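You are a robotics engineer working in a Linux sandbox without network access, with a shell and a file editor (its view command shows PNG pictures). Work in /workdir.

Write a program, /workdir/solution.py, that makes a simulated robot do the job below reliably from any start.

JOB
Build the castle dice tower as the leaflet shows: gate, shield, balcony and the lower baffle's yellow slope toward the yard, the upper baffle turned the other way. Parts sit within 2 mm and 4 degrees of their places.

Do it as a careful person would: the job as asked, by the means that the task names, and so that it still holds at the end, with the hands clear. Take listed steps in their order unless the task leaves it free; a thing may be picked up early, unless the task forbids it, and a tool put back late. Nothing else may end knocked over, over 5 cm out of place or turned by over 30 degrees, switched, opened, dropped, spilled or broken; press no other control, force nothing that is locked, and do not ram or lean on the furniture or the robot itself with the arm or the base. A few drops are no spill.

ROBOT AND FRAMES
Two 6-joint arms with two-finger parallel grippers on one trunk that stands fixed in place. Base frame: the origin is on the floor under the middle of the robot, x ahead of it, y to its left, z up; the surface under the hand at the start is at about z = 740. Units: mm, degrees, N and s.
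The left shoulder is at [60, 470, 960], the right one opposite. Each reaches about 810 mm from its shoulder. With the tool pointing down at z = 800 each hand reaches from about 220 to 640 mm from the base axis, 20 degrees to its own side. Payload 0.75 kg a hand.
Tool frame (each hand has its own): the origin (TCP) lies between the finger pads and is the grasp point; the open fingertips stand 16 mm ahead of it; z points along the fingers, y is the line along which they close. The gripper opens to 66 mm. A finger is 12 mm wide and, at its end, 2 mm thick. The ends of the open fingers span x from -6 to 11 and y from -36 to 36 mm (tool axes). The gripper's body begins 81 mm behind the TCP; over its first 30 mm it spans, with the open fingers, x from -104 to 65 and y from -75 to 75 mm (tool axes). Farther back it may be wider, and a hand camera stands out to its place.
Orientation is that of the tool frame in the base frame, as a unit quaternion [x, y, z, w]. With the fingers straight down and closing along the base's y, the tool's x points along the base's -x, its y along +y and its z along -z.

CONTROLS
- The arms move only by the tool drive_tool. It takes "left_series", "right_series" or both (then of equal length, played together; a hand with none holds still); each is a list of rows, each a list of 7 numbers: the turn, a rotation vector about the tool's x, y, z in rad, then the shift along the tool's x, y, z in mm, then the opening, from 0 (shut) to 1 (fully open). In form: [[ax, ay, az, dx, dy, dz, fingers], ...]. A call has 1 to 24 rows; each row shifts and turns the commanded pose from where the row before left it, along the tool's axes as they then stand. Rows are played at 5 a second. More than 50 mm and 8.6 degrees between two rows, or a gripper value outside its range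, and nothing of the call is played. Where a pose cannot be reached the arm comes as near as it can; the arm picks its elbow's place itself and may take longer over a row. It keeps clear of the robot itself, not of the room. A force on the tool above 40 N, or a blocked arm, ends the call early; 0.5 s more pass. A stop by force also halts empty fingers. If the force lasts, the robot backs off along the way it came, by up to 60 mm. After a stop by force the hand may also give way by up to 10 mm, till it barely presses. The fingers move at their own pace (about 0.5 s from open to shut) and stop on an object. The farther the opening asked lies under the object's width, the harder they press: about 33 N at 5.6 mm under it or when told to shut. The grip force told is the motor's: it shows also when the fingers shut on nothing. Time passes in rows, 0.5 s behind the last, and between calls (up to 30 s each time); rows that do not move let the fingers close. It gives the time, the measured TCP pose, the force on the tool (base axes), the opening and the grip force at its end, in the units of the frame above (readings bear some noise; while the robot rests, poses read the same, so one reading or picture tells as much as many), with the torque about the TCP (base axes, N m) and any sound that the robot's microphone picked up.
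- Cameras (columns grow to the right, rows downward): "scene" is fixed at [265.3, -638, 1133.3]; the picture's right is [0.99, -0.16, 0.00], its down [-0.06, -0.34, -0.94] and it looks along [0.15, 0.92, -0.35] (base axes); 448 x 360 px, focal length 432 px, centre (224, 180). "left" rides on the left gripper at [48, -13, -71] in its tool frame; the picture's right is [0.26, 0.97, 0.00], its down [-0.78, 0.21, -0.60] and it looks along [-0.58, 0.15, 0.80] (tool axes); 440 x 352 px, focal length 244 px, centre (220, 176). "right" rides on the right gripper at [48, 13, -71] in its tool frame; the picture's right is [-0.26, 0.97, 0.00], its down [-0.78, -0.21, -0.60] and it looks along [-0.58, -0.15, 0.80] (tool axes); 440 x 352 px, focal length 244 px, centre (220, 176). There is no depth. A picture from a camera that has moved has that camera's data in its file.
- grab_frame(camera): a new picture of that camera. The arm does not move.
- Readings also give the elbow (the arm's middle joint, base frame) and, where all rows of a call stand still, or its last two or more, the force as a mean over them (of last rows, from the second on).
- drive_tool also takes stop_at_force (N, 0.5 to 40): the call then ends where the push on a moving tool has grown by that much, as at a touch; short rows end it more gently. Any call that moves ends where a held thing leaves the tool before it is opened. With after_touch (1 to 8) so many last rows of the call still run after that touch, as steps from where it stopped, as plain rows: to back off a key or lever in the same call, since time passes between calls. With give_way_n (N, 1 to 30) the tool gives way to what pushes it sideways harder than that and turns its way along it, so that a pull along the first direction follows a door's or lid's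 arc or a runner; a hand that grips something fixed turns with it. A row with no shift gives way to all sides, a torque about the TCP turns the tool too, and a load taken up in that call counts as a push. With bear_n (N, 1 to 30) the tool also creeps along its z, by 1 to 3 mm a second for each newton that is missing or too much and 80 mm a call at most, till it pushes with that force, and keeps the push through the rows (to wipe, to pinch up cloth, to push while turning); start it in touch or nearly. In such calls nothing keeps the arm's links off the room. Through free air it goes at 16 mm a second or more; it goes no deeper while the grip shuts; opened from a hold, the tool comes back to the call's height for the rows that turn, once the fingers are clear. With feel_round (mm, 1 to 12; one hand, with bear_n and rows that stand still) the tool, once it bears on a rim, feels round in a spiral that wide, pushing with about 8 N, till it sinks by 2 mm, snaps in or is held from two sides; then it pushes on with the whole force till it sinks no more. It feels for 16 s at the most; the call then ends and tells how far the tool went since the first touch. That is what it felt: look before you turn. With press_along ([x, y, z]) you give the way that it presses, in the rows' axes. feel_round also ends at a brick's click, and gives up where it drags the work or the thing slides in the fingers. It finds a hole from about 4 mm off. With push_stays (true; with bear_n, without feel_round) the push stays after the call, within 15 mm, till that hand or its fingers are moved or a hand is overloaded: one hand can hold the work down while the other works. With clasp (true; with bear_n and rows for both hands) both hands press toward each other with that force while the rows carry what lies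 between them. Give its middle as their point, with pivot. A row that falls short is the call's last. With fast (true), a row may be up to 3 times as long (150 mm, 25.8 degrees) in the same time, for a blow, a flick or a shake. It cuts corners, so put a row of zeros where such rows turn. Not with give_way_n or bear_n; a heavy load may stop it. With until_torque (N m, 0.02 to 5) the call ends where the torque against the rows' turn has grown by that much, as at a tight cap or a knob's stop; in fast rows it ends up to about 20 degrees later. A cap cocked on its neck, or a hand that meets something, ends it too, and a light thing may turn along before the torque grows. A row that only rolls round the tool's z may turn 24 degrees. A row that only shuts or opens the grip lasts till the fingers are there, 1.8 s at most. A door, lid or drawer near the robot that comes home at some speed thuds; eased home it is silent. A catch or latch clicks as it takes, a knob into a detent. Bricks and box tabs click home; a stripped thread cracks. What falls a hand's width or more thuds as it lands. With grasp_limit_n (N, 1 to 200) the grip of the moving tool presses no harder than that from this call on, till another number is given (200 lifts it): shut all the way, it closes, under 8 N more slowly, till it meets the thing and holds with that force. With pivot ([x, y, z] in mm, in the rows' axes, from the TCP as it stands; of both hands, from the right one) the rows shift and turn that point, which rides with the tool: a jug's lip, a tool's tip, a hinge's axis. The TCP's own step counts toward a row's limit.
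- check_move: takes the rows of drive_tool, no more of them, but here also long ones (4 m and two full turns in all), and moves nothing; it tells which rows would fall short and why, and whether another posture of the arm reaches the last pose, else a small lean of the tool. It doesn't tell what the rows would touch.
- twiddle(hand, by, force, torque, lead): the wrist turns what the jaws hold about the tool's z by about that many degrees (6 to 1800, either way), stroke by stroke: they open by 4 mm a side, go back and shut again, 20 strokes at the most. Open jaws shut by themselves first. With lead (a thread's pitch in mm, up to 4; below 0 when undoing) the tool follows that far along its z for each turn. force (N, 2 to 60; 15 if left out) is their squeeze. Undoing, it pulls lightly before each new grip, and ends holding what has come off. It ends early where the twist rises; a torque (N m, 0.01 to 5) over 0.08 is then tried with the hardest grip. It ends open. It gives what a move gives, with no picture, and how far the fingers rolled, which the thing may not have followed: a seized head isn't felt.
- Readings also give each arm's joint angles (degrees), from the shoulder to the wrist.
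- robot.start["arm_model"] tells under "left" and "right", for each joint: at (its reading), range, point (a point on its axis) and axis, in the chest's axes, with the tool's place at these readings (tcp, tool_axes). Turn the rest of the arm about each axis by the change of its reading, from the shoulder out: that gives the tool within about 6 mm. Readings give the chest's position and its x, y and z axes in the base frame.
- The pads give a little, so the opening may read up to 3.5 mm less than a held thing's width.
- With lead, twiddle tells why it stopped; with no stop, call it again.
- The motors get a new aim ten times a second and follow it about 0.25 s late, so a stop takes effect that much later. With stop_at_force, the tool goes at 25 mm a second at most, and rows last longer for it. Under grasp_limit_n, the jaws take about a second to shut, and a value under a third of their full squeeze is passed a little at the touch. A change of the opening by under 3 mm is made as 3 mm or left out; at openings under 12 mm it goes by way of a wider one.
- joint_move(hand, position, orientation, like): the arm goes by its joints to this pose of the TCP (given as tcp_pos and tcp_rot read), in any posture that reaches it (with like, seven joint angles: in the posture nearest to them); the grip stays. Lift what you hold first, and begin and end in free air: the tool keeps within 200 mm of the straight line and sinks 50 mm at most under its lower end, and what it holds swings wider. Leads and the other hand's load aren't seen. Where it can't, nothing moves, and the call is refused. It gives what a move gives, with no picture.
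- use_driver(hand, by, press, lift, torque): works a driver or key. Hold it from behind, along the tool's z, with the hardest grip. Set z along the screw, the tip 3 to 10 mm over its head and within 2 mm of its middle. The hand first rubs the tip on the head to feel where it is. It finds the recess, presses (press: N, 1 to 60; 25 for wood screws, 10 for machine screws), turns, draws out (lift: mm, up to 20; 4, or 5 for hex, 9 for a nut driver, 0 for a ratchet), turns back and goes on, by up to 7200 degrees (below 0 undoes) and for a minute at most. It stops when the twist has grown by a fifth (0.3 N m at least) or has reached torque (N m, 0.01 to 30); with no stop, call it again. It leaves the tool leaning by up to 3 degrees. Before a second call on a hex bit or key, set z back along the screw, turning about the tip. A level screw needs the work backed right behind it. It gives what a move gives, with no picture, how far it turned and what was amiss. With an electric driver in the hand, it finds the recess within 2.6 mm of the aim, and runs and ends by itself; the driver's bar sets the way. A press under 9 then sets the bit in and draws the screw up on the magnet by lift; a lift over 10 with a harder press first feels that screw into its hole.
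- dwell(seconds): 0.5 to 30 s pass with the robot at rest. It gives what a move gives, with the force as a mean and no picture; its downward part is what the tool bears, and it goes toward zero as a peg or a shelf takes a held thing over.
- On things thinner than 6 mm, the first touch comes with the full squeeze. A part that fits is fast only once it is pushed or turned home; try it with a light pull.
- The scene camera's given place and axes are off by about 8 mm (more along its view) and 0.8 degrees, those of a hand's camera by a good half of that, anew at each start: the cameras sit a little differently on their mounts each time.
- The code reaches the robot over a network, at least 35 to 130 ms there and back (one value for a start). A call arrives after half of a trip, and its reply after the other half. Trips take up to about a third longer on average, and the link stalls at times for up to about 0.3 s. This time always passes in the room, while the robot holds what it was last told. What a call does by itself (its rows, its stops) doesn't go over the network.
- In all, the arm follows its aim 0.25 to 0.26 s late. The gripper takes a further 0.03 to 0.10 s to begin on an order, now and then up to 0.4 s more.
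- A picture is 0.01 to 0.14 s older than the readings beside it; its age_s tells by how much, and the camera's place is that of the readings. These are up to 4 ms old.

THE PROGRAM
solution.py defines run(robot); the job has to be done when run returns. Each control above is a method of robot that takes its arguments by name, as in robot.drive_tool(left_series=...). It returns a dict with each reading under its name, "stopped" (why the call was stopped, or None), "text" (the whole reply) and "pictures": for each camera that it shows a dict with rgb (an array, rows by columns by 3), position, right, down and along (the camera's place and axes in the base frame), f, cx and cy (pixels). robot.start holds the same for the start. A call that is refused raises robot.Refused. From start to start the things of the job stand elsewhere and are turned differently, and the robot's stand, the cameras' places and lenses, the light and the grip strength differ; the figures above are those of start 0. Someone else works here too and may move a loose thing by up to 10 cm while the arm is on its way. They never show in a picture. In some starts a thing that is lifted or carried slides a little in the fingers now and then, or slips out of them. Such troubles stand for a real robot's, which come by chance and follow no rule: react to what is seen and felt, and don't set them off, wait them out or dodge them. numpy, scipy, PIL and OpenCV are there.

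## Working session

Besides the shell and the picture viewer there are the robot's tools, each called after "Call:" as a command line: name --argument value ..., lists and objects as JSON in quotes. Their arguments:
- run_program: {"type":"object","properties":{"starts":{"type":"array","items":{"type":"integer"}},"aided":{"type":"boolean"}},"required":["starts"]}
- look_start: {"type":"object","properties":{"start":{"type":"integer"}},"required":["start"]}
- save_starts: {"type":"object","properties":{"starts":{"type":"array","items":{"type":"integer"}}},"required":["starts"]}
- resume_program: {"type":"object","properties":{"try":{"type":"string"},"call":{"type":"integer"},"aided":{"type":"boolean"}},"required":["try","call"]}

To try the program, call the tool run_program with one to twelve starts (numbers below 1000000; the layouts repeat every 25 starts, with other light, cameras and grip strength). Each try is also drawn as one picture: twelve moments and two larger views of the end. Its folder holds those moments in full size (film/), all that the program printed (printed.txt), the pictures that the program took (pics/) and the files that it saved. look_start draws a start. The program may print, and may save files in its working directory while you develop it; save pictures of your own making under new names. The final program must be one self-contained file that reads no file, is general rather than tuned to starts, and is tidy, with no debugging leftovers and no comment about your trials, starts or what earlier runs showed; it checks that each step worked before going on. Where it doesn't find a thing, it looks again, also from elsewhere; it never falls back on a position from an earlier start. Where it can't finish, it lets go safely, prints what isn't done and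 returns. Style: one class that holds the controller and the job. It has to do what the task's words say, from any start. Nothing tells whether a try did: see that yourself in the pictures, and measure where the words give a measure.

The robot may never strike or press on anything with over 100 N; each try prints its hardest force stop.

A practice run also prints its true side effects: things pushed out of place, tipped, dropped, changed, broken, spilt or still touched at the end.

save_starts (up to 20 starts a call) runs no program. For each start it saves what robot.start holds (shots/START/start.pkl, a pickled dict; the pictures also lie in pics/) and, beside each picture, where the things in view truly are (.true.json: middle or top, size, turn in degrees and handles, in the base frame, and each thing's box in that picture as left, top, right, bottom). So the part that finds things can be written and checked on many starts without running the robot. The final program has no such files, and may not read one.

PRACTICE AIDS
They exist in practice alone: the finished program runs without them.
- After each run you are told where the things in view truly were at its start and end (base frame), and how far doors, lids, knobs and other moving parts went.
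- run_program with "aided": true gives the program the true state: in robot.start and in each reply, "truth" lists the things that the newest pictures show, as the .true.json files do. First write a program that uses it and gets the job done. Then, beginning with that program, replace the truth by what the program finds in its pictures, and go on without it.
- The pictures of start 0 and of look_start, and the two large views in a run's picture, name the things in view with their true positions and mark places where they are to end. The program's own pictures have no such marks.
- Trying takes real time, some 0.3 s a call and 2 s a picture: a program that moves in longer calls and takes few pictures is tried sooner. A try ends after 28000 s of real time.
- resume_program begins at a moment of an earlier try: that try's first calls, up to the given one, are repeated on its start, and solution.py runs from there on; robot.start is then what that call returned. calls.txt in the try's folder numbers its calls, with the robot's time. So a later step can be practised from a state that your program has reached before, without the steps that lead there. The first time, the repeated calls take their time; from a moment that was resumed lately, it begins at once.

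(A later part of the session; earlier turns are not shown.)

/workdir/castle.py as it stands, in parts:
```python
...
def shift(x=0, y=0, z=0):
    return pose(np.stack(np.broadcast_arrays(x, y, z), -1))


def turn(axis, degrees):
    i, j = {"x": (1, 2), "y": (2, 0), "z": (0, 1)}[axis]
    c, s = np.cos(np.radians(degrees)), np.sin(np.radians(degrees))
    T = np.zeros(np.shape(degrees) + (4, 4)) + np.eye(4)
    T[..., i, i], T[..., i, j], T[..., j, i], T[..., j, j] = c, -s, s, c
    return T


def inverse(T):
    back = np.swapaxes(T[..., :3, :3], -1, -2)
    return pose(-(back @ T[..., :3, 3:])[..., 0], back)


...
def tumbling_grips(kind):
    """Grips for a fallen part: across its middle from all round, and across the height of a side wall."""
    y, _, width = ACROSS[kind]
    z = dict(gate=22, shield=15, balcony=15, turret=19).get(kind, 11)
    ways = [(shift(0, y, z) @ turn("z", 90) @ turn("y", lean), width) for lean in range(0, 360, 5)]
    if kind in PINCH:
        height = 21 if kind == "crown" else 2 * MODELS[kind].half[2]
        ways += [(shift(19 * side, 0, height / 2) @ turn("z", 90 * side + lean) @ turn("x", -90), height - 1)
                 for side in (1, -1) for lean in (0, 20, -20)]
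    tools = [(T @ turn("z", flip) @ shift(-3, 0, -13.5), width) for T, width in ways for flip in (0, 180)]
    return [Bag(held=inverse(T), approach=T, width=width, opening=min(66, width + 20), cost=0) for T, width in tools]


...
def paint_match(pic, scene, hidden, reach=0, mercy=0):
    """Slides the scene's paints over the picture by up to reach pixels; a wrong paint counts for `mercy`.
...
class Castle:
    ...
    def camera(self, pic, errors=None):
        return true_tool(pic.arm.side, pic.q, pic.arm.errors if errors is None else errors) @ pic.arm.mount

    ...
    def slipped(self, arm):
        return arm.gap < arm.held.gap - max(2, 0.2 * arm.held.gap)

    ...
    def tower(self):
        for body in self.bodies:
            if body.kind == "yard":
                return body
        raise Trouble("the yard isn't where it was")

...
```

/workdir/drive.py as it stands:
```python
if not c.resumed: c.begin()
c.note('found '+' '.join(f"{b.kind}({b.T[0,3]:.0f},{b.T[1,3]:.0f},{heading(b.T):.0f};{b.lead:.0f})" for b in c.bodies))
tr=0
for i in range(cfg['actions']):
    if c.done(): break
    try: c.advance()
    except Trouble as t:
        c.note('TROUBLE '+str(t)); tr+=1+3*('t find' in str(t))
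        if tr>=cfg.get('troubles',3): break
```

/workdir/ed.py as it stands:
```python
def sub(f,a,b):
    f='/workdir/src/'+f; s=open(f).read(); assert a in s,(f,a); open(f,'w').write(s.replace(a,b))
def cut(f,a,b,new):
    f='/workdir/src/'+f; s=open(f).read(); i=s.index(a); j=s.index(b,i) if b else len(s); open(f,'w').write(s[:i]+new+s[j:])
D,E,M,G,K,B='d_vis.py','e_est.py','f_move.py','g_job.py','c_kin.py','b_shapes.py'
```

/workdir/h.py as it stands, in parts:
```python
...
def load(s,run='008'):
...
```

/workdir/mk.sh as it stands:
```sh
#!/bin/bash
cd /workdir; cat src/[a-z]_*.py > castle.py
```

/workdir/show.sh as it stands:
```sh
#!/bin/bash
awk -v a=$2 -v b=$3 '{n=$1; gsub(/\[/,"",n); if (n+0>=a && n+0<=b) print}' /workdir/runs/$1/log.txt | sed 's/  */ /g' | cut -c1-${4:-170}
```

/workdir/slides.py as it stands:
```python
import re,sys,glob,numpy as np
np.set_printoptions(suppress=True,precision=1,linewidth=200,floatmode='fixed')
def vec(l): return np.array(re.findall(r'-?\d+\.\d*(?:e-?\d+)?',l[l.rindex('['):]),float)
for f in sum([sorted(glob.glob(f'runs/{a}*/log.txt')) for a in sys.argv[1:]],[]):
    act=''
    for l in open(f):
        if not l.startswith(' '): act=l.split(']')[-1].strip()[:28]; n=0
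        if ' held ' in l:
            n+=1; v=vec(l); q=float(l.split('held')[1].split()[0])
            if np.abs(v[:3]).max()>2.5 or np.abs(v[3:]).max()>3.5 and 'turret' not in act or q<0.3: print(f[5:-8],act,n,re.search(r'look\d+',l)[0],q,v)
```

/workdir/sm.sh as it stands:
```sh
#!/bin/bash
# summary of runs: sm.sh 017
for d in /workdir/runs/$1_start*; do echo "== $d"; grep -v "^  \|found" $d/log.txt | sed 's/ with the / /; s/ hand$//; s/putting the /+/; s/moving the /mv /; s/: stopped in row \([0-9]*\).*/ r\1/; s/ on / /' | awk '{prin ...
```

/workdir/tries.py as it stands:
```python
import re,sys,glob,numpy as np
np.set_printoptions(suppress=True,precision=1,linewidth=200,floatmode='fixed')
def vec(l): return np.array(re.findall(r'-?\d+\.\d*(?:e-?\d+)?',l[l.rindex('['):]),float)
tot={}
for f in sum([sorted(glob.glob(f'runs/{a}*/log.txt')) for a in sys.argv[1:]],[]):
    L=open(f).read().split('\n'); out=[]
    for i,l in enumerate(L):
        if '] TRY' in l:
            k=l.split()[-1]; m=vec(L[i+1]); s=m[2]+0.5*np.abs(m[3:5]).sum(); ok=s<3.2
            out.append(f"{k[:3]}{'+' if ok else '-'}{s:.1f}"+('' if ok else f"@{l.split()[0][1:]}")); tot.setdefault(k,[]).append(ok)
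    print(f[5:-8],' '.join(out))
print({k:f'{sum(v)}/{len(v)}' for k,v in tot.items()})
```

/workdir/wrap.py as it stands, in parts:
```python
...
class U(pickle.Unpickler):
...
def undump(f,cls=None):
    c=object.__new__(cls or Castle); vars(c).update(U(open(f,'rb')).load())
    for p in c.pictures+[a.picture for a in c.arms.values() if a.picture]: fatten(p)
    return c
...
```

View /workdir/tmp/o.png

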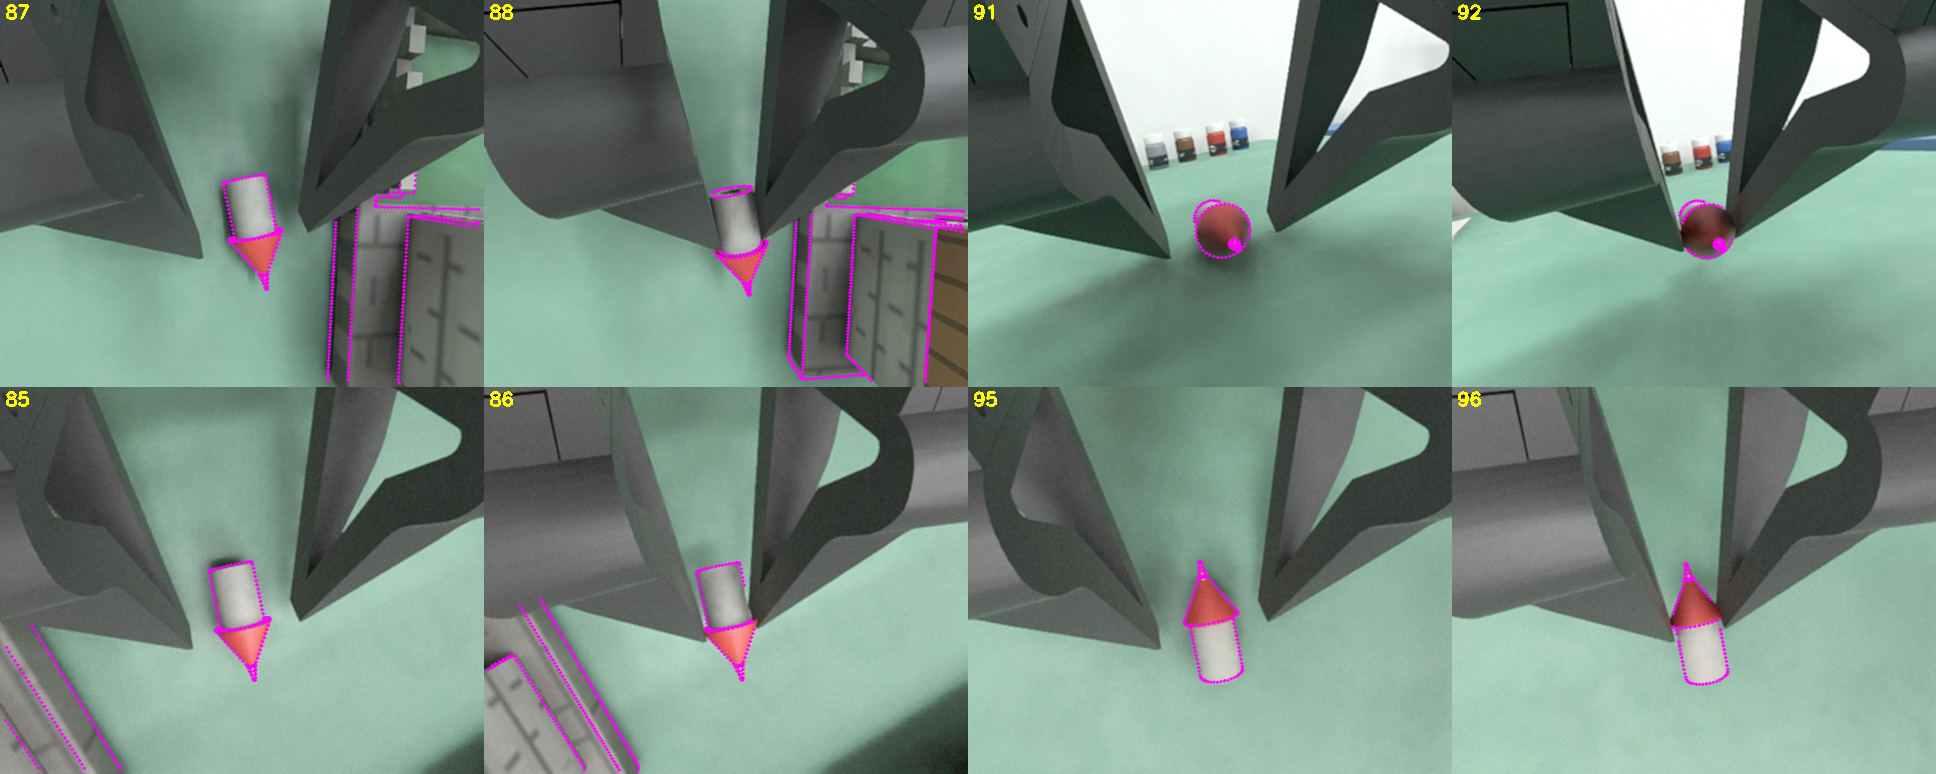

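```bash
cd /workdir && python - <<'E'
from ed import *
sub(K,'balcony=15, turret=19).get','balcony=15, turret=21).get')
sub(K,'''    tools = [(T @ turn("z", flip) @ shift(-3, 0, -13.5), width)''','''    depth = 4.5 if kind == "turret" else 2.5
    tools = [(T @ turn("z", flip) @ shift(-3, 0, depth - 16), width)''')
sub(M,'max(2, 0.2 * arm.held.gap)','max(2, 0.3 * arm.held.gap)')
E
./mk.sh; cat t28.py; (timeout 500 python t28.py 1 turret turret turret & timeout 500 python t28.py 2 turret turret turret; wait)
```

```text
# righting planner stress test
from wrap import *
c=undump('runs/027_start25/ck0152.pkl'); c.fallen=set(); c.site=c.tower.T
rng=np.random.default_rng(int(sys.argv[1])); res={}
for kind in sys.argv[2:]:
  for ri,rest in enumerate(RESTS[kind]):
    if ri==0 or ri in (1,2) and kind!="turret": continue
    for t in range(8):
        while True:
            xy=rng.uniform((280,-300),(600,300))
            if all(norm(xy-apply(b.T,b.members[0][0].centre)[:2])>(130 if b.kind=='yard' else 90) for b in c.bodies) and on_map(c.room,xy)>50: break
        b=c.add_body(kind,shift(*xy,740)@turn('z',rng.uniform(0,360))@rest,ON_TABLE); n=0; t0=time.time()
        while b.T[2,2]<0.8 and n<5:
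            mv=c.plan_aside(b,None)
            if not mv: n=-n-1; break
            b.T=mv[2]; n+=1
        c.forget(b); res.setdefault((kind,ri),[]).append(n)
    print(kind,ri,res[kind,ri],'%.1fs'%(time.time()-t0),flush=True)
turret 1 [2, 1, 1, 1, 1, 1, 2, 2] 0.2s
turret 1 [2, 1, 2, 1, 1, 2, 1, 1] 0.2s
turret 2 [3, 3, 2, 2, 2, 2, 2, 3] 2.2s
turret 2 [3, 3, 2, 3, 2, 2, 3, 3] 0.8s
turret 1 [2, 1, 2, 1, 1, 2, 1, 1, 2, 2, 1, 1, 2, 1, 2, 1] 0.1s
turret 1 [2, 1, 1, 1, 1, 1, 2, 2, 1, 2, 1, 2, 2, 2, 1, 2] 0.2s
turret 2 [3, 3, 2, 2, 2, 2, 2, 3, 2, 2, 3, 2, 2, 2, 3, 3] 0.9s
turret 2 [3, 3, 2, 3, 2, 2, 3, 3, 3, 3, 3, 2, 2, 3, 2, 2] 1.9s
turret 1 [2, 1, 2, 1, 1, 2, 1, 1, 2, 2, 1, 1, 2, 1, 2, 1, 1, 2, 1, 1, -1, 2, 1, 2] 0.2s
turret 1 [2, 1, 1, 1, 1, 1, 2, 2, 1, 2, 1, 2, 2, 2, 1, 2, 3, 1, 1, 1, 1, 2, 2, 2] 0.3s
turret 2 [3, 3, 2, 3, 2, 2, 3, 3, 3, 3, 3, 2, 2, 3, 2, 2, 2, 2, 3, 2, 3, 2, 2, 3] 3.5s
turret 2 [3, 3, 2, 2, 2, 2, 2, 3, 2, 2, 3, 2, 2, 2, 3, 3, 2, 3, 3, 2, 2, 3, 2, 3] 1.2s
```

```bash
cd /workdir && echo '{"actions":70,"troubles":10,"resume":"","repeat":0}' > cfg.json && cat solution.py
```

```text
import sys; sys.path.insert(0,'/workdir')
from wrap import run
```

Call:
run_program --starts '[57,134,58,60,61,51,52,75]' --aided true

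```text
start 57: the program ran to its end; ended at 563 s after 329 calls; force stops 0; side effects: none; picture: runs/033_start57/film.png
truly, at the start (base frame, mm): castle courtyard middle [567.0, 51.0, 754.0], turned -75.0 degrees; beige ramp middle [347.0, -110.0, 755.0], turned -6.0 degrees; gate storey middle [519.0, 236.0, 762.0], turned 45.0 degrees; baffle floor middle [615.0, -88.0, 750.0], turned -103.0 degrees; shield storey middle [556.0, -260.0, 756.0], turned -82.0 degrees; baffle floor middle [571.0, 390.0, 750.0], turned 31.0 degrees; balcony storey middle [515.0, -147.0, 756.0], turned -109.0 degrees; battlements middle [421.0, 139.0, 755.0], turned 157.0 degrees; red roofed turret middle [434.0, 41.0, 758.0], turned -32.0 degrees
truly, at the end (base frame, mm): castle courtyard middle [310.0, -7.0, 754.0], turned -90.0 degrees; gate storey middle [341.0, -7.0, 778.0], turned -90.0 degrees; baffle floor middle [341.0, -7.0, 806.0], turned -90.0 degrees; shield storey middle [341.0, -7.0, 828.0], turned -90.0 degrees; baffle floor middle [342.0, -7.0, 850.0], turned 90.0 degrees; balcony storey middle [337.0, -7.0, 872.0], turned -90.0 degrees; battlements middle [342.0, -7.0, 899.0], turned -90.0 degrees; red roofed turret middle [368.0, -28.0, 924.0], turned 87.0 degrees
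calls 329 real 716 members [9]

start 134: the program ran to its end; ended at 731 s after 414 calls; force stops 0; side effects: none; picture: runs/033_start134/film.png
truly, at the start (base frame, mm): castle courtyard middle [569.0, 176.0, 754.0], turned 94.0 degrees; beige ramp middle [567.0, 435.0, 755.0], turned -144.0 degrees; gate storey middle [425.0, 228.0, 762.0], turned 177.0 degrees; baffle floor middle [585.0, 304.0, 750.0], turned 173.0 degrees; shield storey middle [444.0, -17.0, 756.0], turned -72.0 degrees; baffle floor middle [725.0, 309.0, 750.0], turned -61.0 degrees; balcony storey middle [594.0, -187.0, 756.0], turned -130.0 degrees; battlements middle [554.0, 18.0, 755.0], turned 158.0 degrees; red roofed turret middle [433.0, -95.0, 758.0], turned -179.0 degrees
truly, at the end (base frame, mm): castle courtyard middle [323.0, 34.0, 754.0], turned 131.0 degrees; gate storey middle [298.0, 13.0, 778.0], turned 131.0 degrees; baffle floor middle [297.0, 13.0, 850.0], turned -49.0 degrees; shield storey middle [297.0, 13.0, 828.0], turned 131.0 degrees; baffle floor middle [298.0, 13.0, 806.0], turned 131.0 degrees; balcony storey middle [301.0, 16.0, 872.0], turned 132.0 degrees; battlements middle [297.0, 13.0, 899.0], turned 132.0 degrees; red roofed turret middle [263.0, 11.0, 924.0], turned -142.0 degrees
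calls 414 real 922 members [9]

start 58: the program ran to its end; ended at 712 s after 415 calls; force stops 0; side effects: none; picture: runs/033_start58/film.png
truly, at the start (base frame, mm): castle courtyard middle [590.0, 18.0, 754.0], turned 70.0 degrees; beige ramp middle [449.0, 301.0, 755.0], turned -66.0 degrees; gate storey middle [615.0, 319.0, 762.0], turned -84.0 degrees; baffle floor middle [634.0, 235.0, 750.0], turned 105.0 degrees; shield storey middle [429.0, -74.0, 756.0], turned -20.0 degrees; baffle floor middle [403.0, 53.0, 750.0], turned 51.0 degrees; balcony storey middle [431.0, -220.0, 756.0], turned -121.0 degrees; battlements middle [578.0, -203.0, 755.0], turned 180.0 degrees; red roofed turret middle [644.0, -151.0, 758.0], turned -65.0 degrees
truly, at the end (base frame, mm): castle courtyard middle [335.0, -11.0, 754.0], turned 79.0 degrees; beige ramp middle [304.0, -5.0, 771.0], turned 79.0 degrees; gate storey middle [303.0, -5.0, 778.0], turned 79.0 degrees; baffle floor middle [304.0, -4.0, 850.0], turned -101.0 degrees; shield storey middle [304.0, -4.0, 828.0], turned 79.0 degrees; baffle floor middle [303.0, -4.0, 806.0], turned 79.0 degrees; balcony storey middle [308.0, -5.0, 872.0], turned 80.0 degrees; battlements middle [304.0, -5.0, 899.0], turned 80.0 degrees; red roofed turret middle [281.0, 21.0, 924.0], turned 113.0 degrees
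calls 415 real 860 members [9]

start 60: the program ran to its end; ended at 672 s after 359 calls; force stops 0; side effects: none; picture: runs/033_start60/film.png
truly, at the start (base frame, mm): castle courtyard middle [462.0, -94.0, 754.0], turned -99.0 degrees; beige ramp middle [666.0, 122.0, 755.0], turned -117.0 degrees; gate storey middle [361.0, 34.0, 762.0], turned 144.0 degrees; baffle floor middle [491.0, 268.0, 750.0], turned 142.0 degrees; shield storey middle [363.0, 144.0, 756.0], turned -63.0 degrees; baffle floor middle [516.0, 142.0, 750.0], turned 69.0 degrees; balcony storey middle [572.0, -242.0, 756.0], turned -78.0 degrees; battlements middle [644.0, -52.0, 755.0], turned -4.0 degrees; red roofed turret middle [368.0, -228.0, 758.0], turned 72.0 degrees
truly, at the end (base frame, mm): castle courtyard middle [280.0, 29.0, 754.0], turned -170.0 degrees; beige ramp middle [286.0, -2.0, 771.0], turned -169.0 degrees; gate storey middle [286.0, -3.0, 778.0], turned -170.0 degrees; baffle floor middle [287.0, -3.0, 850.0], turned 11.0 degrees; shield storey middle [287.0, -3.0, 828.0], turned -169.0 degrees; baffle floor middle [287.0, -2.0, 806.0], turned -170.0 degrees; balcony storey middle [286.0, 2.0, 872.0], turned -169.0 degrees; battlements middle [287.0, -3.0, 899.0], turned -169.0 degrees; red roofed turret middle [271.0, -33.0, 924.0], turned 95.0 degrees
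calls 359 real 857 members [9]

start 61: the program ran to its end; ended at 667 s after 390 calls; force stops 0; side effects: none; picture: runs/033_start61/film.png
truly, at the start (base frame, mm): castle courtyard middle [400.0, 321.0, 754.0], turned -73.0 degrees; beige ramp middle [535.0, 528.0, 755.0], turned -174.0 degrees; gate storey middle [601.0, 77.0, 762.0], turned -178.0 degrees; baffle floor middle [589.0, 396.0, 750.0], turned 98.0 degrees; shield storey middle [423.0, -131.0, 756.0], turned -103.0 degrees; baffle floor middle [349.0, 463.0, 750.0], turned -60.0 degrees; balcony storey middle [323.0, 137.0, 756.0], turned 142.0 degrees; battlements middle [481.0, 194.0, 755.0], turned 67.0 degrees; red roofed turret middle [437.0, 72.0, 758.0], turned 86.0 degrees
truly, at the end (base frame, mm): castle courtyard middle [316.0, -5.0, 754.0], turned 59.0 degrees; beige ramp middle [289.0, 11.0, 771.0], turned 59.0 degrees; gate storey middle [289.0, 11.0, 778.0], turned 59.0 degrees; baffle floor middle [289.0, 12.0, 850.0], turned -121.0 degrees; shield storey middle [289.0, 11.0, 828.0], turned 59.0 degrees; baffle floor middle [289.0, 11.0, 806.0], turned 59.0 degrees; balcony storey middle [292.0, 10.0, 872.0], turned 59.0 degrees; battlements middle [288.0, 12.0, 899.0], turned 59.0 degrees; red roofed turret middle [277.0, 44.0, 924.0], turned 60.0 degrees
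calls 390 real 883 members [9]

start 51: the program ran to its end; ended at 585 s after 334 calls; force stops 0; side effects: none; picture: runs/033_start51/film.png
truly, at the start (base frame, mm): castle courtyard middle [556.0, 75.0, 754.0], turned 100.0 degrees; beige ramp middle [378.0, 162.0, 755.0], turned 161.0 degrees; gate storey middle [379.0, 315.0, 762.0], turned 161.0 degrees; baffle floor middle [403.0, -18.0, 750.0], turned -65.0 degrees; shield storey middle [294.0, 45.0, 756.0], turned 171.0 degrees; baffle floor middle [481.0, 272.0, 750.0], turned -175.0 degrees; balcony storey middle [474.0, -225.0, 756.0], turned 147.0 degrees; battlements middle [599.0, 240.0, 755.0], turned -39.0 degrees; red roofed turret middle [493.0, -29.0, 758.0], turned -90.0 degrees
truly, at the end (base frame, mm): castle courtyard middle [334.0, 14.0, 754.0], turned 112.0 degrees; beige ramp middle [305.0, 3.0, 771.0], turned 112.0 degrees; gate storey middle [305.0, 2.0, 778.0], turned 112.0 degrees; baffle floor middle [305.0, 2.0, 850.0], turned -68.0 degrees; shield storey middle [305.0, 2.0, 828.0], turned 112.0 degrees; baffle floor middle [305.0, 2.0, 806.0], turned 112.0 degrees; balcony storey middle [310.0, 3.0, 872.0], turned 112.0 degrees; battlements middle [305.0, 1.0, 899.0], turned 112.0 degrees; red roofed turret middle [272.0, 11.0, 924.0], turned -80.0 degrees
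calls 334 real 746 members [9]

start 52: the program ran to its end; ended at 658 s after 387 calls; force stops 0; side effects: none; picture: runs/033_start52/film.png
truly, at the start (base frame, mm): castle courtyard middle [480.0, 55.0, 754.0], turned 70.0 degrees; beige ramp middle [600.0, 255.0, 755.0], turned -43.0 degrees; gate storey middle [462.0, 241.0, 762.0], turned 37.0 degrees; baffle floor middle [631.0, 91.0, 750.0], turned 166.0 degrees; shield storey middle [299.0, -49.0, 756.0], turned 16.0 degrees; baffle floor middle [747.0, 347.0, 750.0], turned 10.0 degrees; balcony storey middle [473.0, -105.0, 756.0], turned 169.0 degrees; battlements middle [616.0, -72.0, 755.0], turned -151.0 degrees; red roofed turret middle [660.0, -210.0, 758.0], turned -23.0 degrees
truly, at the end (base frame, mm): castle courtyard middle [383.0, 0.0, 754.0], turned 101.0 degrees; beige ramp middle [351.0, -6.0, 771.0], turned 101.0 degrees; gate storey middle [351.0, -6.0, 778.0], turned 101.0 degrees; baffle floor middle [351.0, -6.0, 806.0], turned 101.0 degrees; shield storey middle [351.0, -6.0, 828.0], turned 101.0 degrees; baffle floor middle [351.0, -6.0, 850.0], turned -79.0 degrees; balcony storey middle [355.0, -5.0, 872.0], turned 101.0 degrees; battlements middle [351.0, -6.0, 899.0], turned 101.0 degrees; red roofed turret middle [320.0, 10.0, 924.0], turned 143.0 degrees
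calls 387 real 837 members [9]

start 75: the program ran to its end; ended at 563 s after 331 calls; force stops 0; side effects: none; picture: runs/033_start75/film.png
truly, at the start (base frame, mm): castle courtyard middle [342.0, 100.0, 754.0], turned 135.0 degrees; beige ramp middle [249.0, 256.0, 755.0], turned 52.0 degrees; gate storey middle [396.0, 261.0, 762.0], turned 37.0 degrees; baffle floor middle [483.0, 280.0, 750.0], turned 2.0 degrees; shield storey middle [535.0, -51.0, 756.0], turned 153.0 degrees; baffle floor middle [574.0, 348.0, 750.0], turned 16.0 degrees; balcony storey middle [377.0, -77.0, 756.0], turned -26.0 degrees; battlements middle [560.0, 172.0, 755.0], turned 74.0 degrees; red roofed turret middle [537.0, 104.0, 758.0], turned -86.0 degrees; leaflet middle [737.0, 79.0, 873.0], turned -91.0 degrees
truly, at the end (base frame, mm): castle courtyard middle [308.0, 26.0, 754.0], turned 130.0 degrees; gate storey middle [284.0, 6.0, 778.0], turned 130.0 degrees; baffle floor middle [284.0, 6.0, 806.0], turned 130.0 degrees; shield storey middle [284.0, 6.0, 828.0], turned 129.0 degrees; baffle floor middle [284.0, 6.0, 850.0], turned -51.0 degrees; balcony storey middle [287.0, 9.0, 872.0], turned 129.0 degrees; battlements middle [283.0, 6.0, 899.0], turned 129.0 degrees; red roofed turret middle [249.0, 6.0, 924.0], turned -120.0 degrees
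calls 331 real 764 members [9]
```

```bash
cd /workdir; ./sm.sh 033; python tries.py 033; python slides.py 033
```

```text
== /workdir/runs/033_start134
32 mv gate left | 49 sliding the yard left | 57 TROUBLE the yard slipped out of the left | 63 mv shield right | 87 sliding the yard left | 91 TROUBLE the yard isn't where it was | 94 mv gate left | 109 sliding the yard left | 123 mv crown right | 146 mv balcony right | 165 mv baffle left | 188 +ramp left | 215 +gate left | 244 +baffle left | 267 +shield right | 295 +baffle left | 326 +balcony right | 365 +crown right | 389 +turret right | 414 end | 
== /workdir/runs/033_start51
32 mv shield left | 57 mv baffle right | 78 sliding the yard left | 99 +ramp left | 125 +gate left | 159 +baffle left | 182 +shield left | 210 +baffle right | 239 +balcony right | 264 +crown left | 302 +turret right | 334 end | 
== /workdir/runs/033_start52
32 mv shield right | 47 sliding the yard left | 59 TROUBLE the yard slipped out of the left | 65 mv crown right | 89 mv baffle left | 115 mv turret right | 138 mv baffle left | 160 +ramp left | 191 +gate left | 222 +baffle left | 248 +shield right | 279 +baffle left | 305 +balcony right | 331 +crown right | 356 +turret right | 387 end | 
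== /workdir/runs/033_start57
32 mv turret left | 46 TROUBLE no proper grip the turret | 47 mv turret left | 65 sliding the yard left | 82 mv baffle right | 101 +ramp right | 127 +gate left | 168 +baffle right | 196 +shield right | 222 +baffle left | 248 +balcony right | 277 +crown left | 301 +turret left | 329 end | 
== /workdir/runs/033_start58
32 mv baffle left | 49 mv shield right | 69 sliding the yard left | 82 TROUBLE the yard slipped out of the left | 88 sliding the yard right | 103 mv baffle left | 122 mv turret right | 146 +ramp left | 161 TROUBLE the ramp slipped out of the left | 166 taking another look at the ramp | 168 taking another look at the ramp | 171 +ramp left | 184 TROUBLE the ramp slipped out of the left | 189 taking another look at the ramp | 191 +ramp left | 219 +gate left | 253 +baffle left | 277 +shield right | 303 +baffle left | 334 +balcony right | 365 +crown right | 390 +turret right | 415 end | 
== /workdir/runs/033_start60
32 taking another look at the shield | 34 still looking for: gate | 48 still looking for: gate | 62 still looking for: gate | 76 still looking for: gate | 79 taking another look at the gate | 81 mv gate left | 98 sliding the yard right | 113 mv crown right | 136 mv ramp left | 157 +ramp left | 186 +gate left | 215 +baffle left | 239 +shield left | 264 +baffle left | 286 +balcony right | 313 +crown right | 338 +turret right | 359 end | 
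== /workdir/runs/033_start61
32 mv balcony left | 51 sliding the yard left | 68 mv gate left | 93 +ramp left | 118 +gate left | 190 +baffle left | 215 +shield right | 219 TROUBLE the shield isn't where it was | 221 taking another look at the shield | 223 +shield right | 254 +baffle left | 281 +balcony left | 305 +crown left | 331 +turret left | 341 TROUBLE no proper grip the turret | 342 +turret left | 390 end | 
== /workdir/runs/033_start75
32 taking another look at the shield | 35 sliding the yard left | 50 mv balcony right | 67 +ramp left | 96 +gate left | 155 +baffle left | 177 +shield right | 205 +baffle left | 245 +balcony right | 269 +crown left | 302 +turret left | 331 end | 
033_start134 ram+1.9 gat+1.6 baf+1.4 shi+1.2 baf+0.6 bal-6.6@353 bal+0.7 cro+0.1 tur+1.8
033_start51 ram+1.6 gat+0.8 baf+2.3 shi+0.7 baf+0.5 bal+1.0 cro-4.8@291 cro+1.9 tur+0.2
033_start52 ram+1.3 gat+2.3 baf+1.0 shi+0.4 baf+1.1 bal+1.3 cro+0.2 tur+0.2
033_start57 ram+2.4 gat-24.5@152 gat+0.5 baf+0.9 shi+0.6 baf+0.7 bal+1.6 cro+0.2 tur+-0.2
033_start58 ram+2.0 gat+1.5 baf+1.3 shi+0.8 baf+1.4 bal+0.5 cro+0.5 tur+1.0
033_start60 ram+0.9 gat+2.3 baf+0.9 shi+2.0 baf+0.6 bal+1.2 cro+0.4 tur+1.1
033_start61 ram+1.1 gat-26.3@147 gat-25.5@159 gat-25.7@171 gat+1.0 baf+1.7 shi+2.0 baf+1.5 bal+1.3 cro+0.3 tur-7.2@364 tur-8.3@377 tur+1.1
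033_start75 ram+1.6 gat-25.3@119 gat-27.4@136 gat+1.5 baf+0.8 shi+0.7 baf-4.7@231 baf+-0.0 bal+0.6 cro+0.4 tur+2.2
{'ramp': '8/8', 'gate': '8/14', 'baffle': '16/17', 'shield': '8/8', 'balcony': '8/9', 'crown': '8/9', 'turret': '8/10'}
033_start134 moving the crown with the ri 2 look27 0.53 [ 0.3 -0.1  0.4  0.3 -3.9  0.1]
033_start134 moving the baffle with the l 1 look36 0.54 [ 2.7  0.5  0.4  1.5  0.1 -2.2]
033_start134 putting the shield on with t 2 look64 0.5 [ 0.1 -0.0  9.1 -0.3 -0.0 -0.1]
033_start134 putting the baffle on with t 2 look71 0.53 [ 0.2 -0.1  5.2 -0.8 -2.2 -0.1]
033_start134 putting the crown on with th 2 look87 0.36 [-0.7 -0.1  5.0 -0.8  3.1 -0.5]
033_start57 moving the baffle with the r 1 look13 0.45 [-1.8  0.1  0.9  3.5 -1.3  5.4]
033_start58 putting the shield on with t 2 look63 0.42 [ 0.3  0.0  5.6  0.2 -1.0 -0.0]
033_start58 putting the balcony on with  2 look77 0.42 [ 0.5 -0.1  6.5  1.5 -2.0  0.1]
033_start60 moving the crown with the ri 1 look14 0.51 [-0.1 -2.6  2.2 -7.1 -1.0 -3.6]
033_start61 moving the balcony with the  2 look4 0.44 [ 0.7  0.1  8.3 -0.5 -4.0 -0.5]
033_start61 moving the gate with the lef 2 look12 0.43 [-0.5  0.0  0.8 -0.3  3.9 -0.0]
033_start61 putting the gate on with the 4 look26 0.45 [-1.0  0.1 -0.1  0.4  5.7 -0.2]
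033_start61 putting the gate on with the 7 look29 0.43 [-1.0  0.1  0.1  0.1  4.4 -0.2]
033_start61 putting the gate on with the 10 look32 0.42 [-1.0  0.0 -0.1  0.0  5.0 -0.2]
033_start61 putting the baffle on with t 2 look58 0.39 [-0.3 -0.1  3.4 -1.2  1.8 -0.4]
033_start61 putting the balcony on with  2 look65 0.42 [-0.2  0.1  2.8 -1.0  1.5 -0.6]
033_start75 putting the gate on with the 7 look26 0.45 [-1.8 -0.2 -0.2 -0.9  8.3  0.4]
033_start75 putting the baffle on with t 2 look49 0.46 [ 0.6  0.1 12.3 -1.1 -4.5 -0.3]
```

View /workdir/runs/033_start134/film.png

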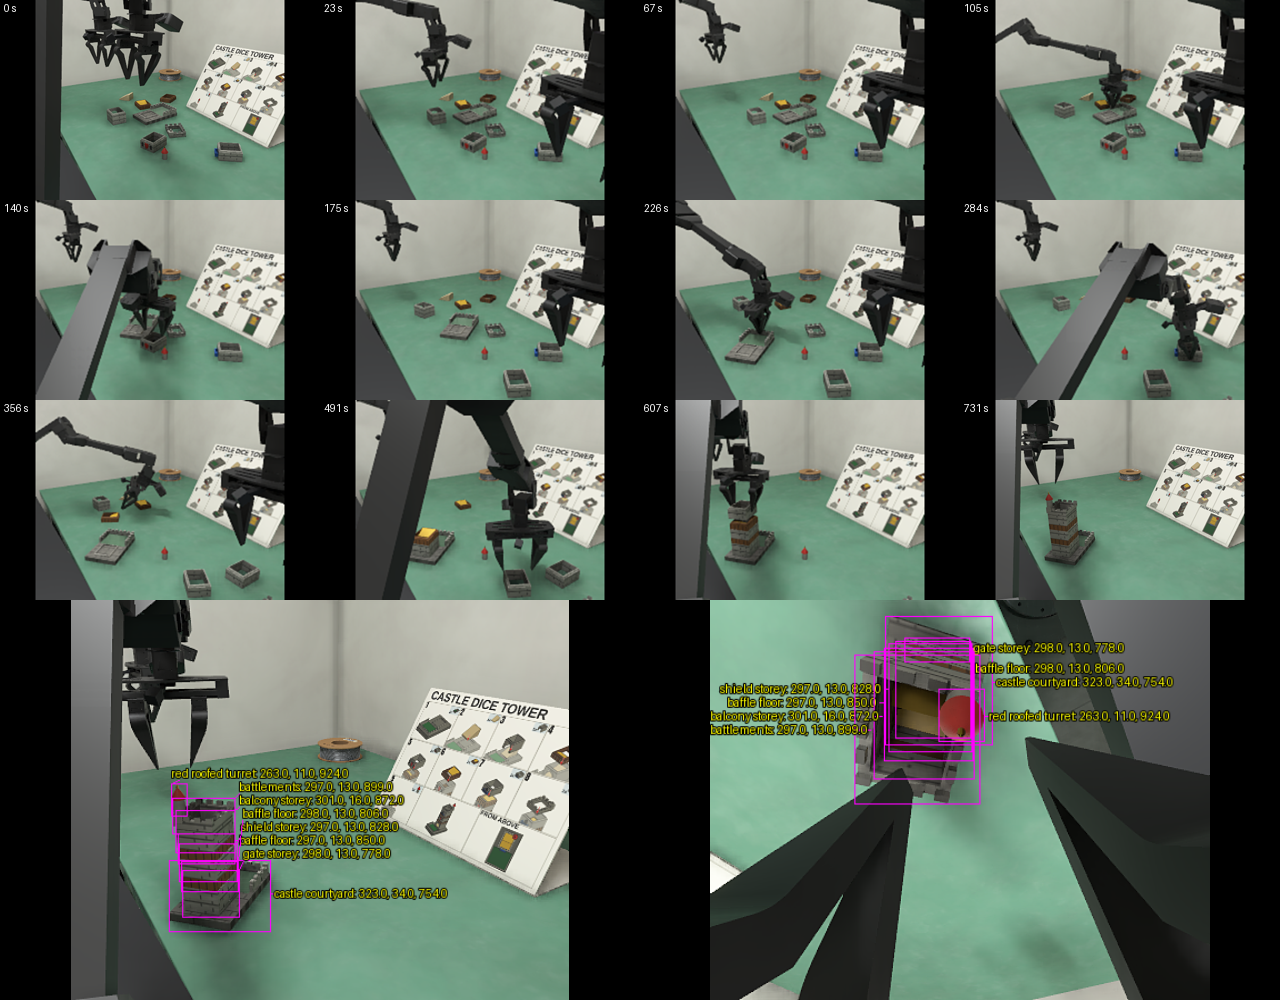

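```bash
cd /workdir && awk '/mv gate|moving the gate/{exit} {print}' runs/033_start60/log.txt | cut -c1-150 | head -90; cat t34.py
```

```text
  [32 44s]    guess baffle [0. 0. 1.] 144.0 0.67 0.4
  [32 44s]    guess baffle [0. 0. 1.] 108.0 0.67 0.38
  [32 44s]    guess baffle [0. 0. 1.] 60.0 0.73 0.47
  [32 44s]    guess baffle [0. 0. 1.] 96.0 0.67 0.3
  [32 44s]    guess ramp [0. 0. 1.] -120.0 0.9 0.51
  [32 44s]    guess ramp [0. 0. 1.] -36.0 0.68 0.28
  [32 44s]    guess shield [0. 0. 1.] 120.0 0.82 0.52
  [32 44s]    guess shield [0. 0. 1.] -60.0 0.83 0.51
  [32 44s]    guess balcony [0. 0. 1.] 120.0 0.77 0.47
  [32 44s]    guess balcony [0. 0. 1.] -60.0 0.75 0.47
  [32 44s]    guess gate [0. 0. 1.] 144.0 0.85 0.5
  [32 44s]    guess gate [0. 0. 1.] -36.0 0.77 0.47
  [32 44s]    guess shield [0. 0. 1.] -36.0 0.62 0.38
  [32 44s]    guess shield [0. 0. 1.] 144.0 0.61 0.35
  [32 44s]    guess gate [0. 0. 1.] -84.0 0.65 0.26
  [32 44s]    guess gate [0. 0. 1.] -12.0 0.66 0.26
  [32 44s]    guess crown [0. 0. 1.] 0.0 0.83 0.45
  [32 44s]    guess crown [0. 0. 1.] 180.0 0.79 0.38
  [32 44s]    guess balcony [0. 0. 1.] -72.0 0.82 0.56
  [32 44s]    guess shield [0. 0. 1.] 108.0 0.73 0.55
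  [32 44s]    guess balcony [0. 0. 1.] 108.0 0.73 0.55
  [32 44s]    guess shield [0. 0. 1.] -72.0 0.69 0.49
  [32 44s]    guess yard [0. 0. 1.] 168.0 0.77 0.35
  [32 44s]    guess turret [0. 0. 1.] 0.0 0.64 0.5
  [32 44s]    guess yard [0. 0. 1.] 168.0 0.77 0.34
  [32 44s]    guess yard [0. 0. 1.] 72.0 0.86 0.45
[32 44s 90r] taking another look at the shield
  [34 66s] look1
  [34 66s]      baffle found 0.54 0.92 567 [-3.42 -0.33  0.76 -0.97  0.07 -0.13]
  [34 66s]      shield found 0.56 0.96 1550 [ 1.55 -3.03  1.28  0.26  0.45  0.27]
  [34 66s]      gate absent
[34 66s 102r] still looking for: gate
  [48 91s]      baffle found 0.5 0.92 870 [-0.73  0.31  0.84 -0.56  0.42  0.07]
  [48 91s]      baffle found 0.47 0.92 1135 [ 0.48 -0.06  0.31 -0.4   0.18 -0.15]
  [48 91s]      ramp found 0.53 0.97 301 [ 0.48 -3.64  2.8  -0.25  0.15  0.37]
  [48 91s]      crown found 0.47 0.79 736 [ 0.44  0.23 -1.26 -0.26  0.02  0.25]
  [48 91s]      shield found 0.52 0.97 558 [-0.95  0.64 -0.15  0.19 -1.19 -0.09]
  [48 91s]      baffle found 0.43 0.94 1484 [ 0.88 -0.21  1.27  0.34 -0.25  0.12]
  [48 91s]      yard absent
  [48 91s]      balcony found 0.61 0.98 146 [-0.9   0.71  1.87 -0.03 -0.07 -0.22]
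  [48 91s]      turret found 0.5 0.87 131 [ 0.13 -0.05 -0.13 -0.11 -0.26 -0.27]
  [48 91s]      balcony found 0.57 0.89 596 [-0.29  0.1  -0.14  0.54 -0.21 -0.03]
  [48 91s]      yard absent
  [48 91s]      yard absent 0.29 0.51 2209 [-0.96 -0.15 -0.51  0.57  0.31 -0.04]
  [48 91s]      crown found 0.53 0.86 750 [ 0.   -0.65 -0.73 -0.36  0.14 -0.23]
  [48 91s]      balcony found 0.62 0.92 1124 [ 0.52 -0.31 -0.01 -0.45 -0.47 -0.14]
  [48 91s]      ramp found 0.64 0.96 245 [ 2.76 -0.97  2.13  0.05  0.24  0.07]
  [48 91s]    guess gate [0. 0. 1.] -36.0 0.61 0.44
  [48 91s]    guess gate [0. 0. 1.] 144.0 0.61 0.46
[48 91s 129r] still looking for: gate
  [62 125s]      baffle found 0.44 0.91 1070 [ 0.07  0.53  0.43 -0.65 -0.07 -0.06]
  [62 125s]      baffle found 0.47 0.9 1078 [-0.72  0.02  1.25 -0.8   0.34  0.22]
  [62 125s]      baffle found 0.43 0.89 856 [-0.39  0.21  0.05  0.19 -0.72 -0.11]
  [62 125s]      shield found 0.49 0.87 929 [ 1.1  -1.09  0.58 -0.53 -1.04 -0.28]
  [62 125s]      baffle found 0.36 0.89 617 [-1.19  0.3  -0.45 -0.33 -0.48 -0.43]
  [62 125s]      turret found 0.4 0.74 123 [-1.1  -0.23 -0.82 -0.09 -0.29  0.85]
  [62 125s]      shield found 0.51 0.93 660 [-0.66 -0.08  0.17  0.24  0.17 -0.15]
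  [62 125s]    guess gate [0. 0. 1.] 144.0 0.9 0.53
  [62 125s]    guess gate [0. 0. 1.] -36.0 0.81 0.5
  [62 125s]    guess shield [0. 0. 1.] 144.0 0.64 0.35
  [62 125s]      balcony found 0.6 0.93 1192 [-0.06  0.2   0.73  0.12  0.2   0.01]
  [62 125s]      yard absent
  [62 125s]      balcony found 0.6 0.93 1056 [-0.01  0.01  0.23 -0.24 -0.07 -0.07]
  [62 125s]      yard absent 0.3 0.45 1994 [-0.26 -0.21 -0.03  0.16 -0.03  0.1 ]
  [62 125s]      crown found 0.57 0.88 856 [-0.33  0.17 -0.37 -0.17 -0.15 -0.11]
  [62 125s]    guess gate [0. 0. 1.] -24.0 0.61 0.44
  [62 125s]    guess gate [0. 0. 1.] 144.0 0.61 0.45
  [62 125s]    guess gate [0. 0. 1.] -60.0 0.61 0.44
  [62 125s]    guess gate [0. 0. 1.] 144.0 0.89 0.52
  [62 125s]    guess gate [0. 0. 1.] -36.0 0.77 0.5
[62 125s 163r] still looking for: gate
  [76 158s]      baffle found 0.41 0.91 563 [-0.09  0.22  0.46 -1.01 -0.27 -0.17]
  [76 158s]      ramp found 0.52 0.97 261 [ 0.69 -4.58  4.17 -0.38  0.17  0.08]
  [76 158s]      baffle found 0.45 0.91 1241 [-0.21 -0.05  0.12 -0.62 -0.48 -0.13]
  [76 158s]      baffle found 0.4 0.93 1436 [ 0.39  0.09 -0.11  0.94 -0.21 -0.03]
  [76 158s]      shield found 0.48 0.89 151 [-0.53 -0.15 -0.18  0.2  -0.27  0.07]
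  [76 158s]      crown found 0.49 0.79 374 [-0.45 -0.66 -0.26 -0.44  0.03 -0.01]
  [76 158s]      balcony found 0.63 0.95 1861 [ 0.11  0.44  0.72  0.12  0.54 -0.05]
  [76 158s]      yard found 0.36 0.67 1400 [-0.72 -0.11 -0.97  0.51  0.53 -0.11]
  [76 158s]      crown found 0.55 0.84 522 [-0.14 -0.25 -0.99 -0.24 -0.26 -0.37]
  [76 158s]      baffle found 0.48 0.92 758 [ 0.09 -0.13  0.17 -0.15  1.    0.63]
  [76 158s]      ramp found 0.64 0.96 230 [-0.04 -0.1  -0.04 -0.14  0.59  0.1 ]
  [76 158s]      balcony found 0.58 0.93 1157 [-0.01  0.01 -0.49  0.16 -0.38 -0.19]
  [76 158s]    guess gate [0. 0. 1.] 144.0 0.92 0.62
  [76 158s]    guess gate [0. 0. 1.] -36.0 0.81 0.58
  [76 158s]    guess shield [0. 0. 1.] 144.0 0.67 0.41
  [76 158s]    guess balcony [0. 0. 1.] 144.0 0.67 0.42
  [76 158s]    guess shield [0. 0. 1.] -36.0 0.65 0.38
  [76 158s]    guess gate [0. 0. 1.] -24.0 0.61 0.44
  [76 158s]    guess gate [0. 0. 1.] 144.0 0.61 0.46
# replay the surveys of logged runs: t34.py gain part
from wrap import *
gain=float(sys.argv[1])
for d in sorted(glob.glob('runs/02[05789]_start*')+glob.glob('runs/0[3-9]*_start*'))[int(sys.argv[2])::2]:
    ck=sorted(glob.glob(d+'/ck*.pkl'))
    if not ck: continue
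    old=U(open(ck[0],'rb')).load(); s=int(d.split('start')[1]); st=pickle.load(open('shots/0/start.pkl','rb')); c=Castle(Bag(start=st))
    raw=[Bag(arm=c.arms[p.arm.side],q=p.q,gap=p.gap,clock=1,shot=dict(p.shot,rgb=np.minimum(255,np.asarray(p.shot['rgb'])*min(gain,np.exp(5.3-p.arm.table[0]))))) for p in old['pictures'][:14]]
    for arm in c.arms.values():
        shots=[p.shot for p in raw if p.arm is arm]; arm.table=table_colour(shots)
        arm.mount=find_mount(make_picture(dict(shots[0],rgb=np.max([x['rgb'] for x in shots],0)),arm.table),arm.side,66)
    gone=[]; f0=c.forget
    def fg(b):
        if b.lead<np.inf: gone.append(f'{b.kind}({b.T[0,3]:.0f},{b.T[1,3]:.0f};{b.support:.2f})')
        f0(b)
    c.forget=fg; t0=time.time(); c.take_stock([c.develop(p) for p in raw]); tr=truth(s); bad=[]
    for b in c.bodies:
        k,T=min(tr,key=lambda t:norm(t[1][:2,3]-b.T[:2,3])); e=untwist(inverse(T)@b.T)
        if k!=b.kind or norm(e[:2])>25 or abs(e[5])>8 and k!='turret' or b.lead<SURE: bad.append(f'{b.kind}/{k} d{norm(e[:2]):.0f} a{e[5]:.0f} lead{b.lead:.0f}')
    print(d[5:],'min support %.2f'%min(b.support for b in c.bodies),c.missing() or '',bad or '',gone or '',flush=True)
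```

```bash
cd /workdir && ./show.sh 033_start57 38 58 | cut -c1-150;  ./show.sh 033_start61 332 352 | cut -c1-150; sed -n '44,46p;55,57p' runs/033_start57/calls.txt | cut -c1-300
```

```text
 [39 73s] settle 2 [ 0.94 1.42 3.52 0.05 0.49 -0.07] > [-0.49 -1.14 1.13 0.49 0.07 0.08] 0.88
 [43 80s] settle 3 [ 1.61 -0.4 2.88 -0.1 0.22 0.21] > [ 1.29 -0.1 5.07 -0.11 -0.14 0.25] 2.22
 [44 80s] look2
 [44 80s] turret found 0.49 0.96 452 [-0.58 0.41 0.59 -0.01 0.01 -0.01]
[46 83s 104r] TROUBLE no proper grip on the turret
[47 85s 107r] moving the turret with the left hand
 [49 89s] look3
 [49 89s] turret found 0.51 0.94 363 [-0.07 -0.37 0.38 -0.03 -0.04 -0.12]
 [50 91s] settle 0 [ 0.78 0.78 -0.83 -0.05 -0.03 0.29] > [ 0.78 0.78 -0.83 -0.05 -0.03 0.29] 0.7
 [52 94s] settle 1 [-1.75 0.05 -4.82 -0.07 -0.25 -0.01] > [-0.17 0.34 0.06 -0.14 0.16 0.01] 0.34
 [53 94s] look4
 [53 94s] turret found 0.48 0.95 443 [-0.11 0.22 0.52 0.05 0.02 -0.04]
 [56 98s] look5 held 0.53 [-0. -0.05 -0.2 0.18 0.42 0.01]
 [335 586s] look76
 [335 586s] turret found 0.47 0.94 372 [-0.12 0.43 0.05 0.01 -0.13 -0.63]
 [336 588s] settle 0 [ 1.06 0.56 0.87 0.16 0.17 -0.12] > [ 1.06 0.56 0.87 0.16 0.17 -0.12] 0.72
 [338 592s] settle 1 [-0.12 -0.07 2.99 -0.06 0.05 -0.03] > [ 0.1 0.17 2.28 -0. 0.15 -0.04] 0.93
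 [339 592s] look77
 [339 592s] turret found 0.44 0.95 447 [-0.14 0.18 0.22 0.08 0.04 -0.96]
[341 595s 747r] TROUBLE no proper grip on the turret
[342 597s 750r] putting the turret on with the left hand
 [344 599s] look78
 [344 599s] turret found 0.5 0.94 380 [ 0.33 -1.13 0.46 -0.05 -0.26 0.01]
 [346 603s] settle 1 [-0.1 1.17 -2.86 0. 0.15 0. ] > [ 1. 0.86 0.5 -0. 0.51 0.01] 0.81
 [347 605s] settle 0 [-0.31 0.54 -0.11 0.05 -0.05 0.16] > [-0.31 0.54 -0.11 0.05 -0.05 0.16] 0.51
 [348 605s] look79
 [348 605s] turret found 0.43 0.96 443 [-0.76 0.88 0.23 0.04 0.07 -0.09]
 [351 608s] look80 held 0.46 [ 0.48 -0.13 0.1 0.01 -0.02 -0.01]
44 79.8 s grab_frame
45 81.4 s drive_tool
46 82.8 s drive_tool
55 97.8 s drive_tool
56 97.9 s grab_frame
57 103.5 s drive_tool
```

```bash
cd /workdir && cat > t41.py <<'E'
from wrap import *
g={}
for f in sorted(glob.glob('runs/033_start*/look*.pkl'))[::2]:
    d=U(open(f,'rb')).load(); a=d['raw'].arm
    if a.held: g.setdefault((a.held.kind,a.held.grip.width),set()).add(a.held.gap)
for k,v in sorted(g.items()): print(k,sorted(v))
c=undump('runs/033_start60/ck0076.pkl')
print([(s,a.table.round(2)) for s,a in c.arms.items()])
COL=np.array([[0,160,0],[128,128,128],[30,70,140],[0,255,255],[170,220,250],[0,0,255],[255,0,0]],float)
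ims=[]
for i,p in enumerate(c.pictures):
    T=inverse(c.camera(p))@c.tower.T; m=paint_match(p,[(MODELS['yard'],T)],p.hand_mask)
    if m.visible>3000:
        print(i,p.arm.side,'%.2f'%(m.score/m.visible))
        if m.score/m.visible<0.5 or len(ims)==0: ims.append(np.vstack([np.rot90(p.rgb[:,:,::-1],2),np.rot90(np.clip(np.einsum('kij,kc->ijc',p.odds,COL),0,255),2)]))
cv2.imwrite('tmp/o.png',np.hstack(ims[:4]).astype(np.uint8))
E
python t41.py
```

```text
('baffle', np.float64(5.0)) [4.0]
('baffle', np.float64(54.0)) [52.7, 52.8, 52.9, 53.0, 53.1, 53.3, 53.6, 54.2]
('balcony', np.float64(54.0)) [52.7, 52.8, 52.9]
('crown', np.float64(7.0)) [5.8, 6.1]
('crown', np.float64(58.0)) [57.0, 57.1, 57.2, 57.4]
('gate', np.float64(54.0)) [52.7, 52.8, 52.9]
('ramp', np.float64(43.0)) [41.7, 41.8, 41.9]
('shield', np.float64(54.0)) [52.7, 52.8, 52.9]
('turret', np.float64(20.0)) [16.4, 16.5, 16.6, 16.8, 17.1, 17.3, 18.3, 18.4]
[('left', array([5.01, 0.39, 0.11], dtype=float32)), ('right', array([4.92, 0.36, 0.08], dtype=float32))]
6 left 0.28
9 right 0.84
10 right 0.35
12 right 0.50
19 right 0.26
20 right 0.50
25 right 0.15
26 right 0.43
32 right 0.65
```

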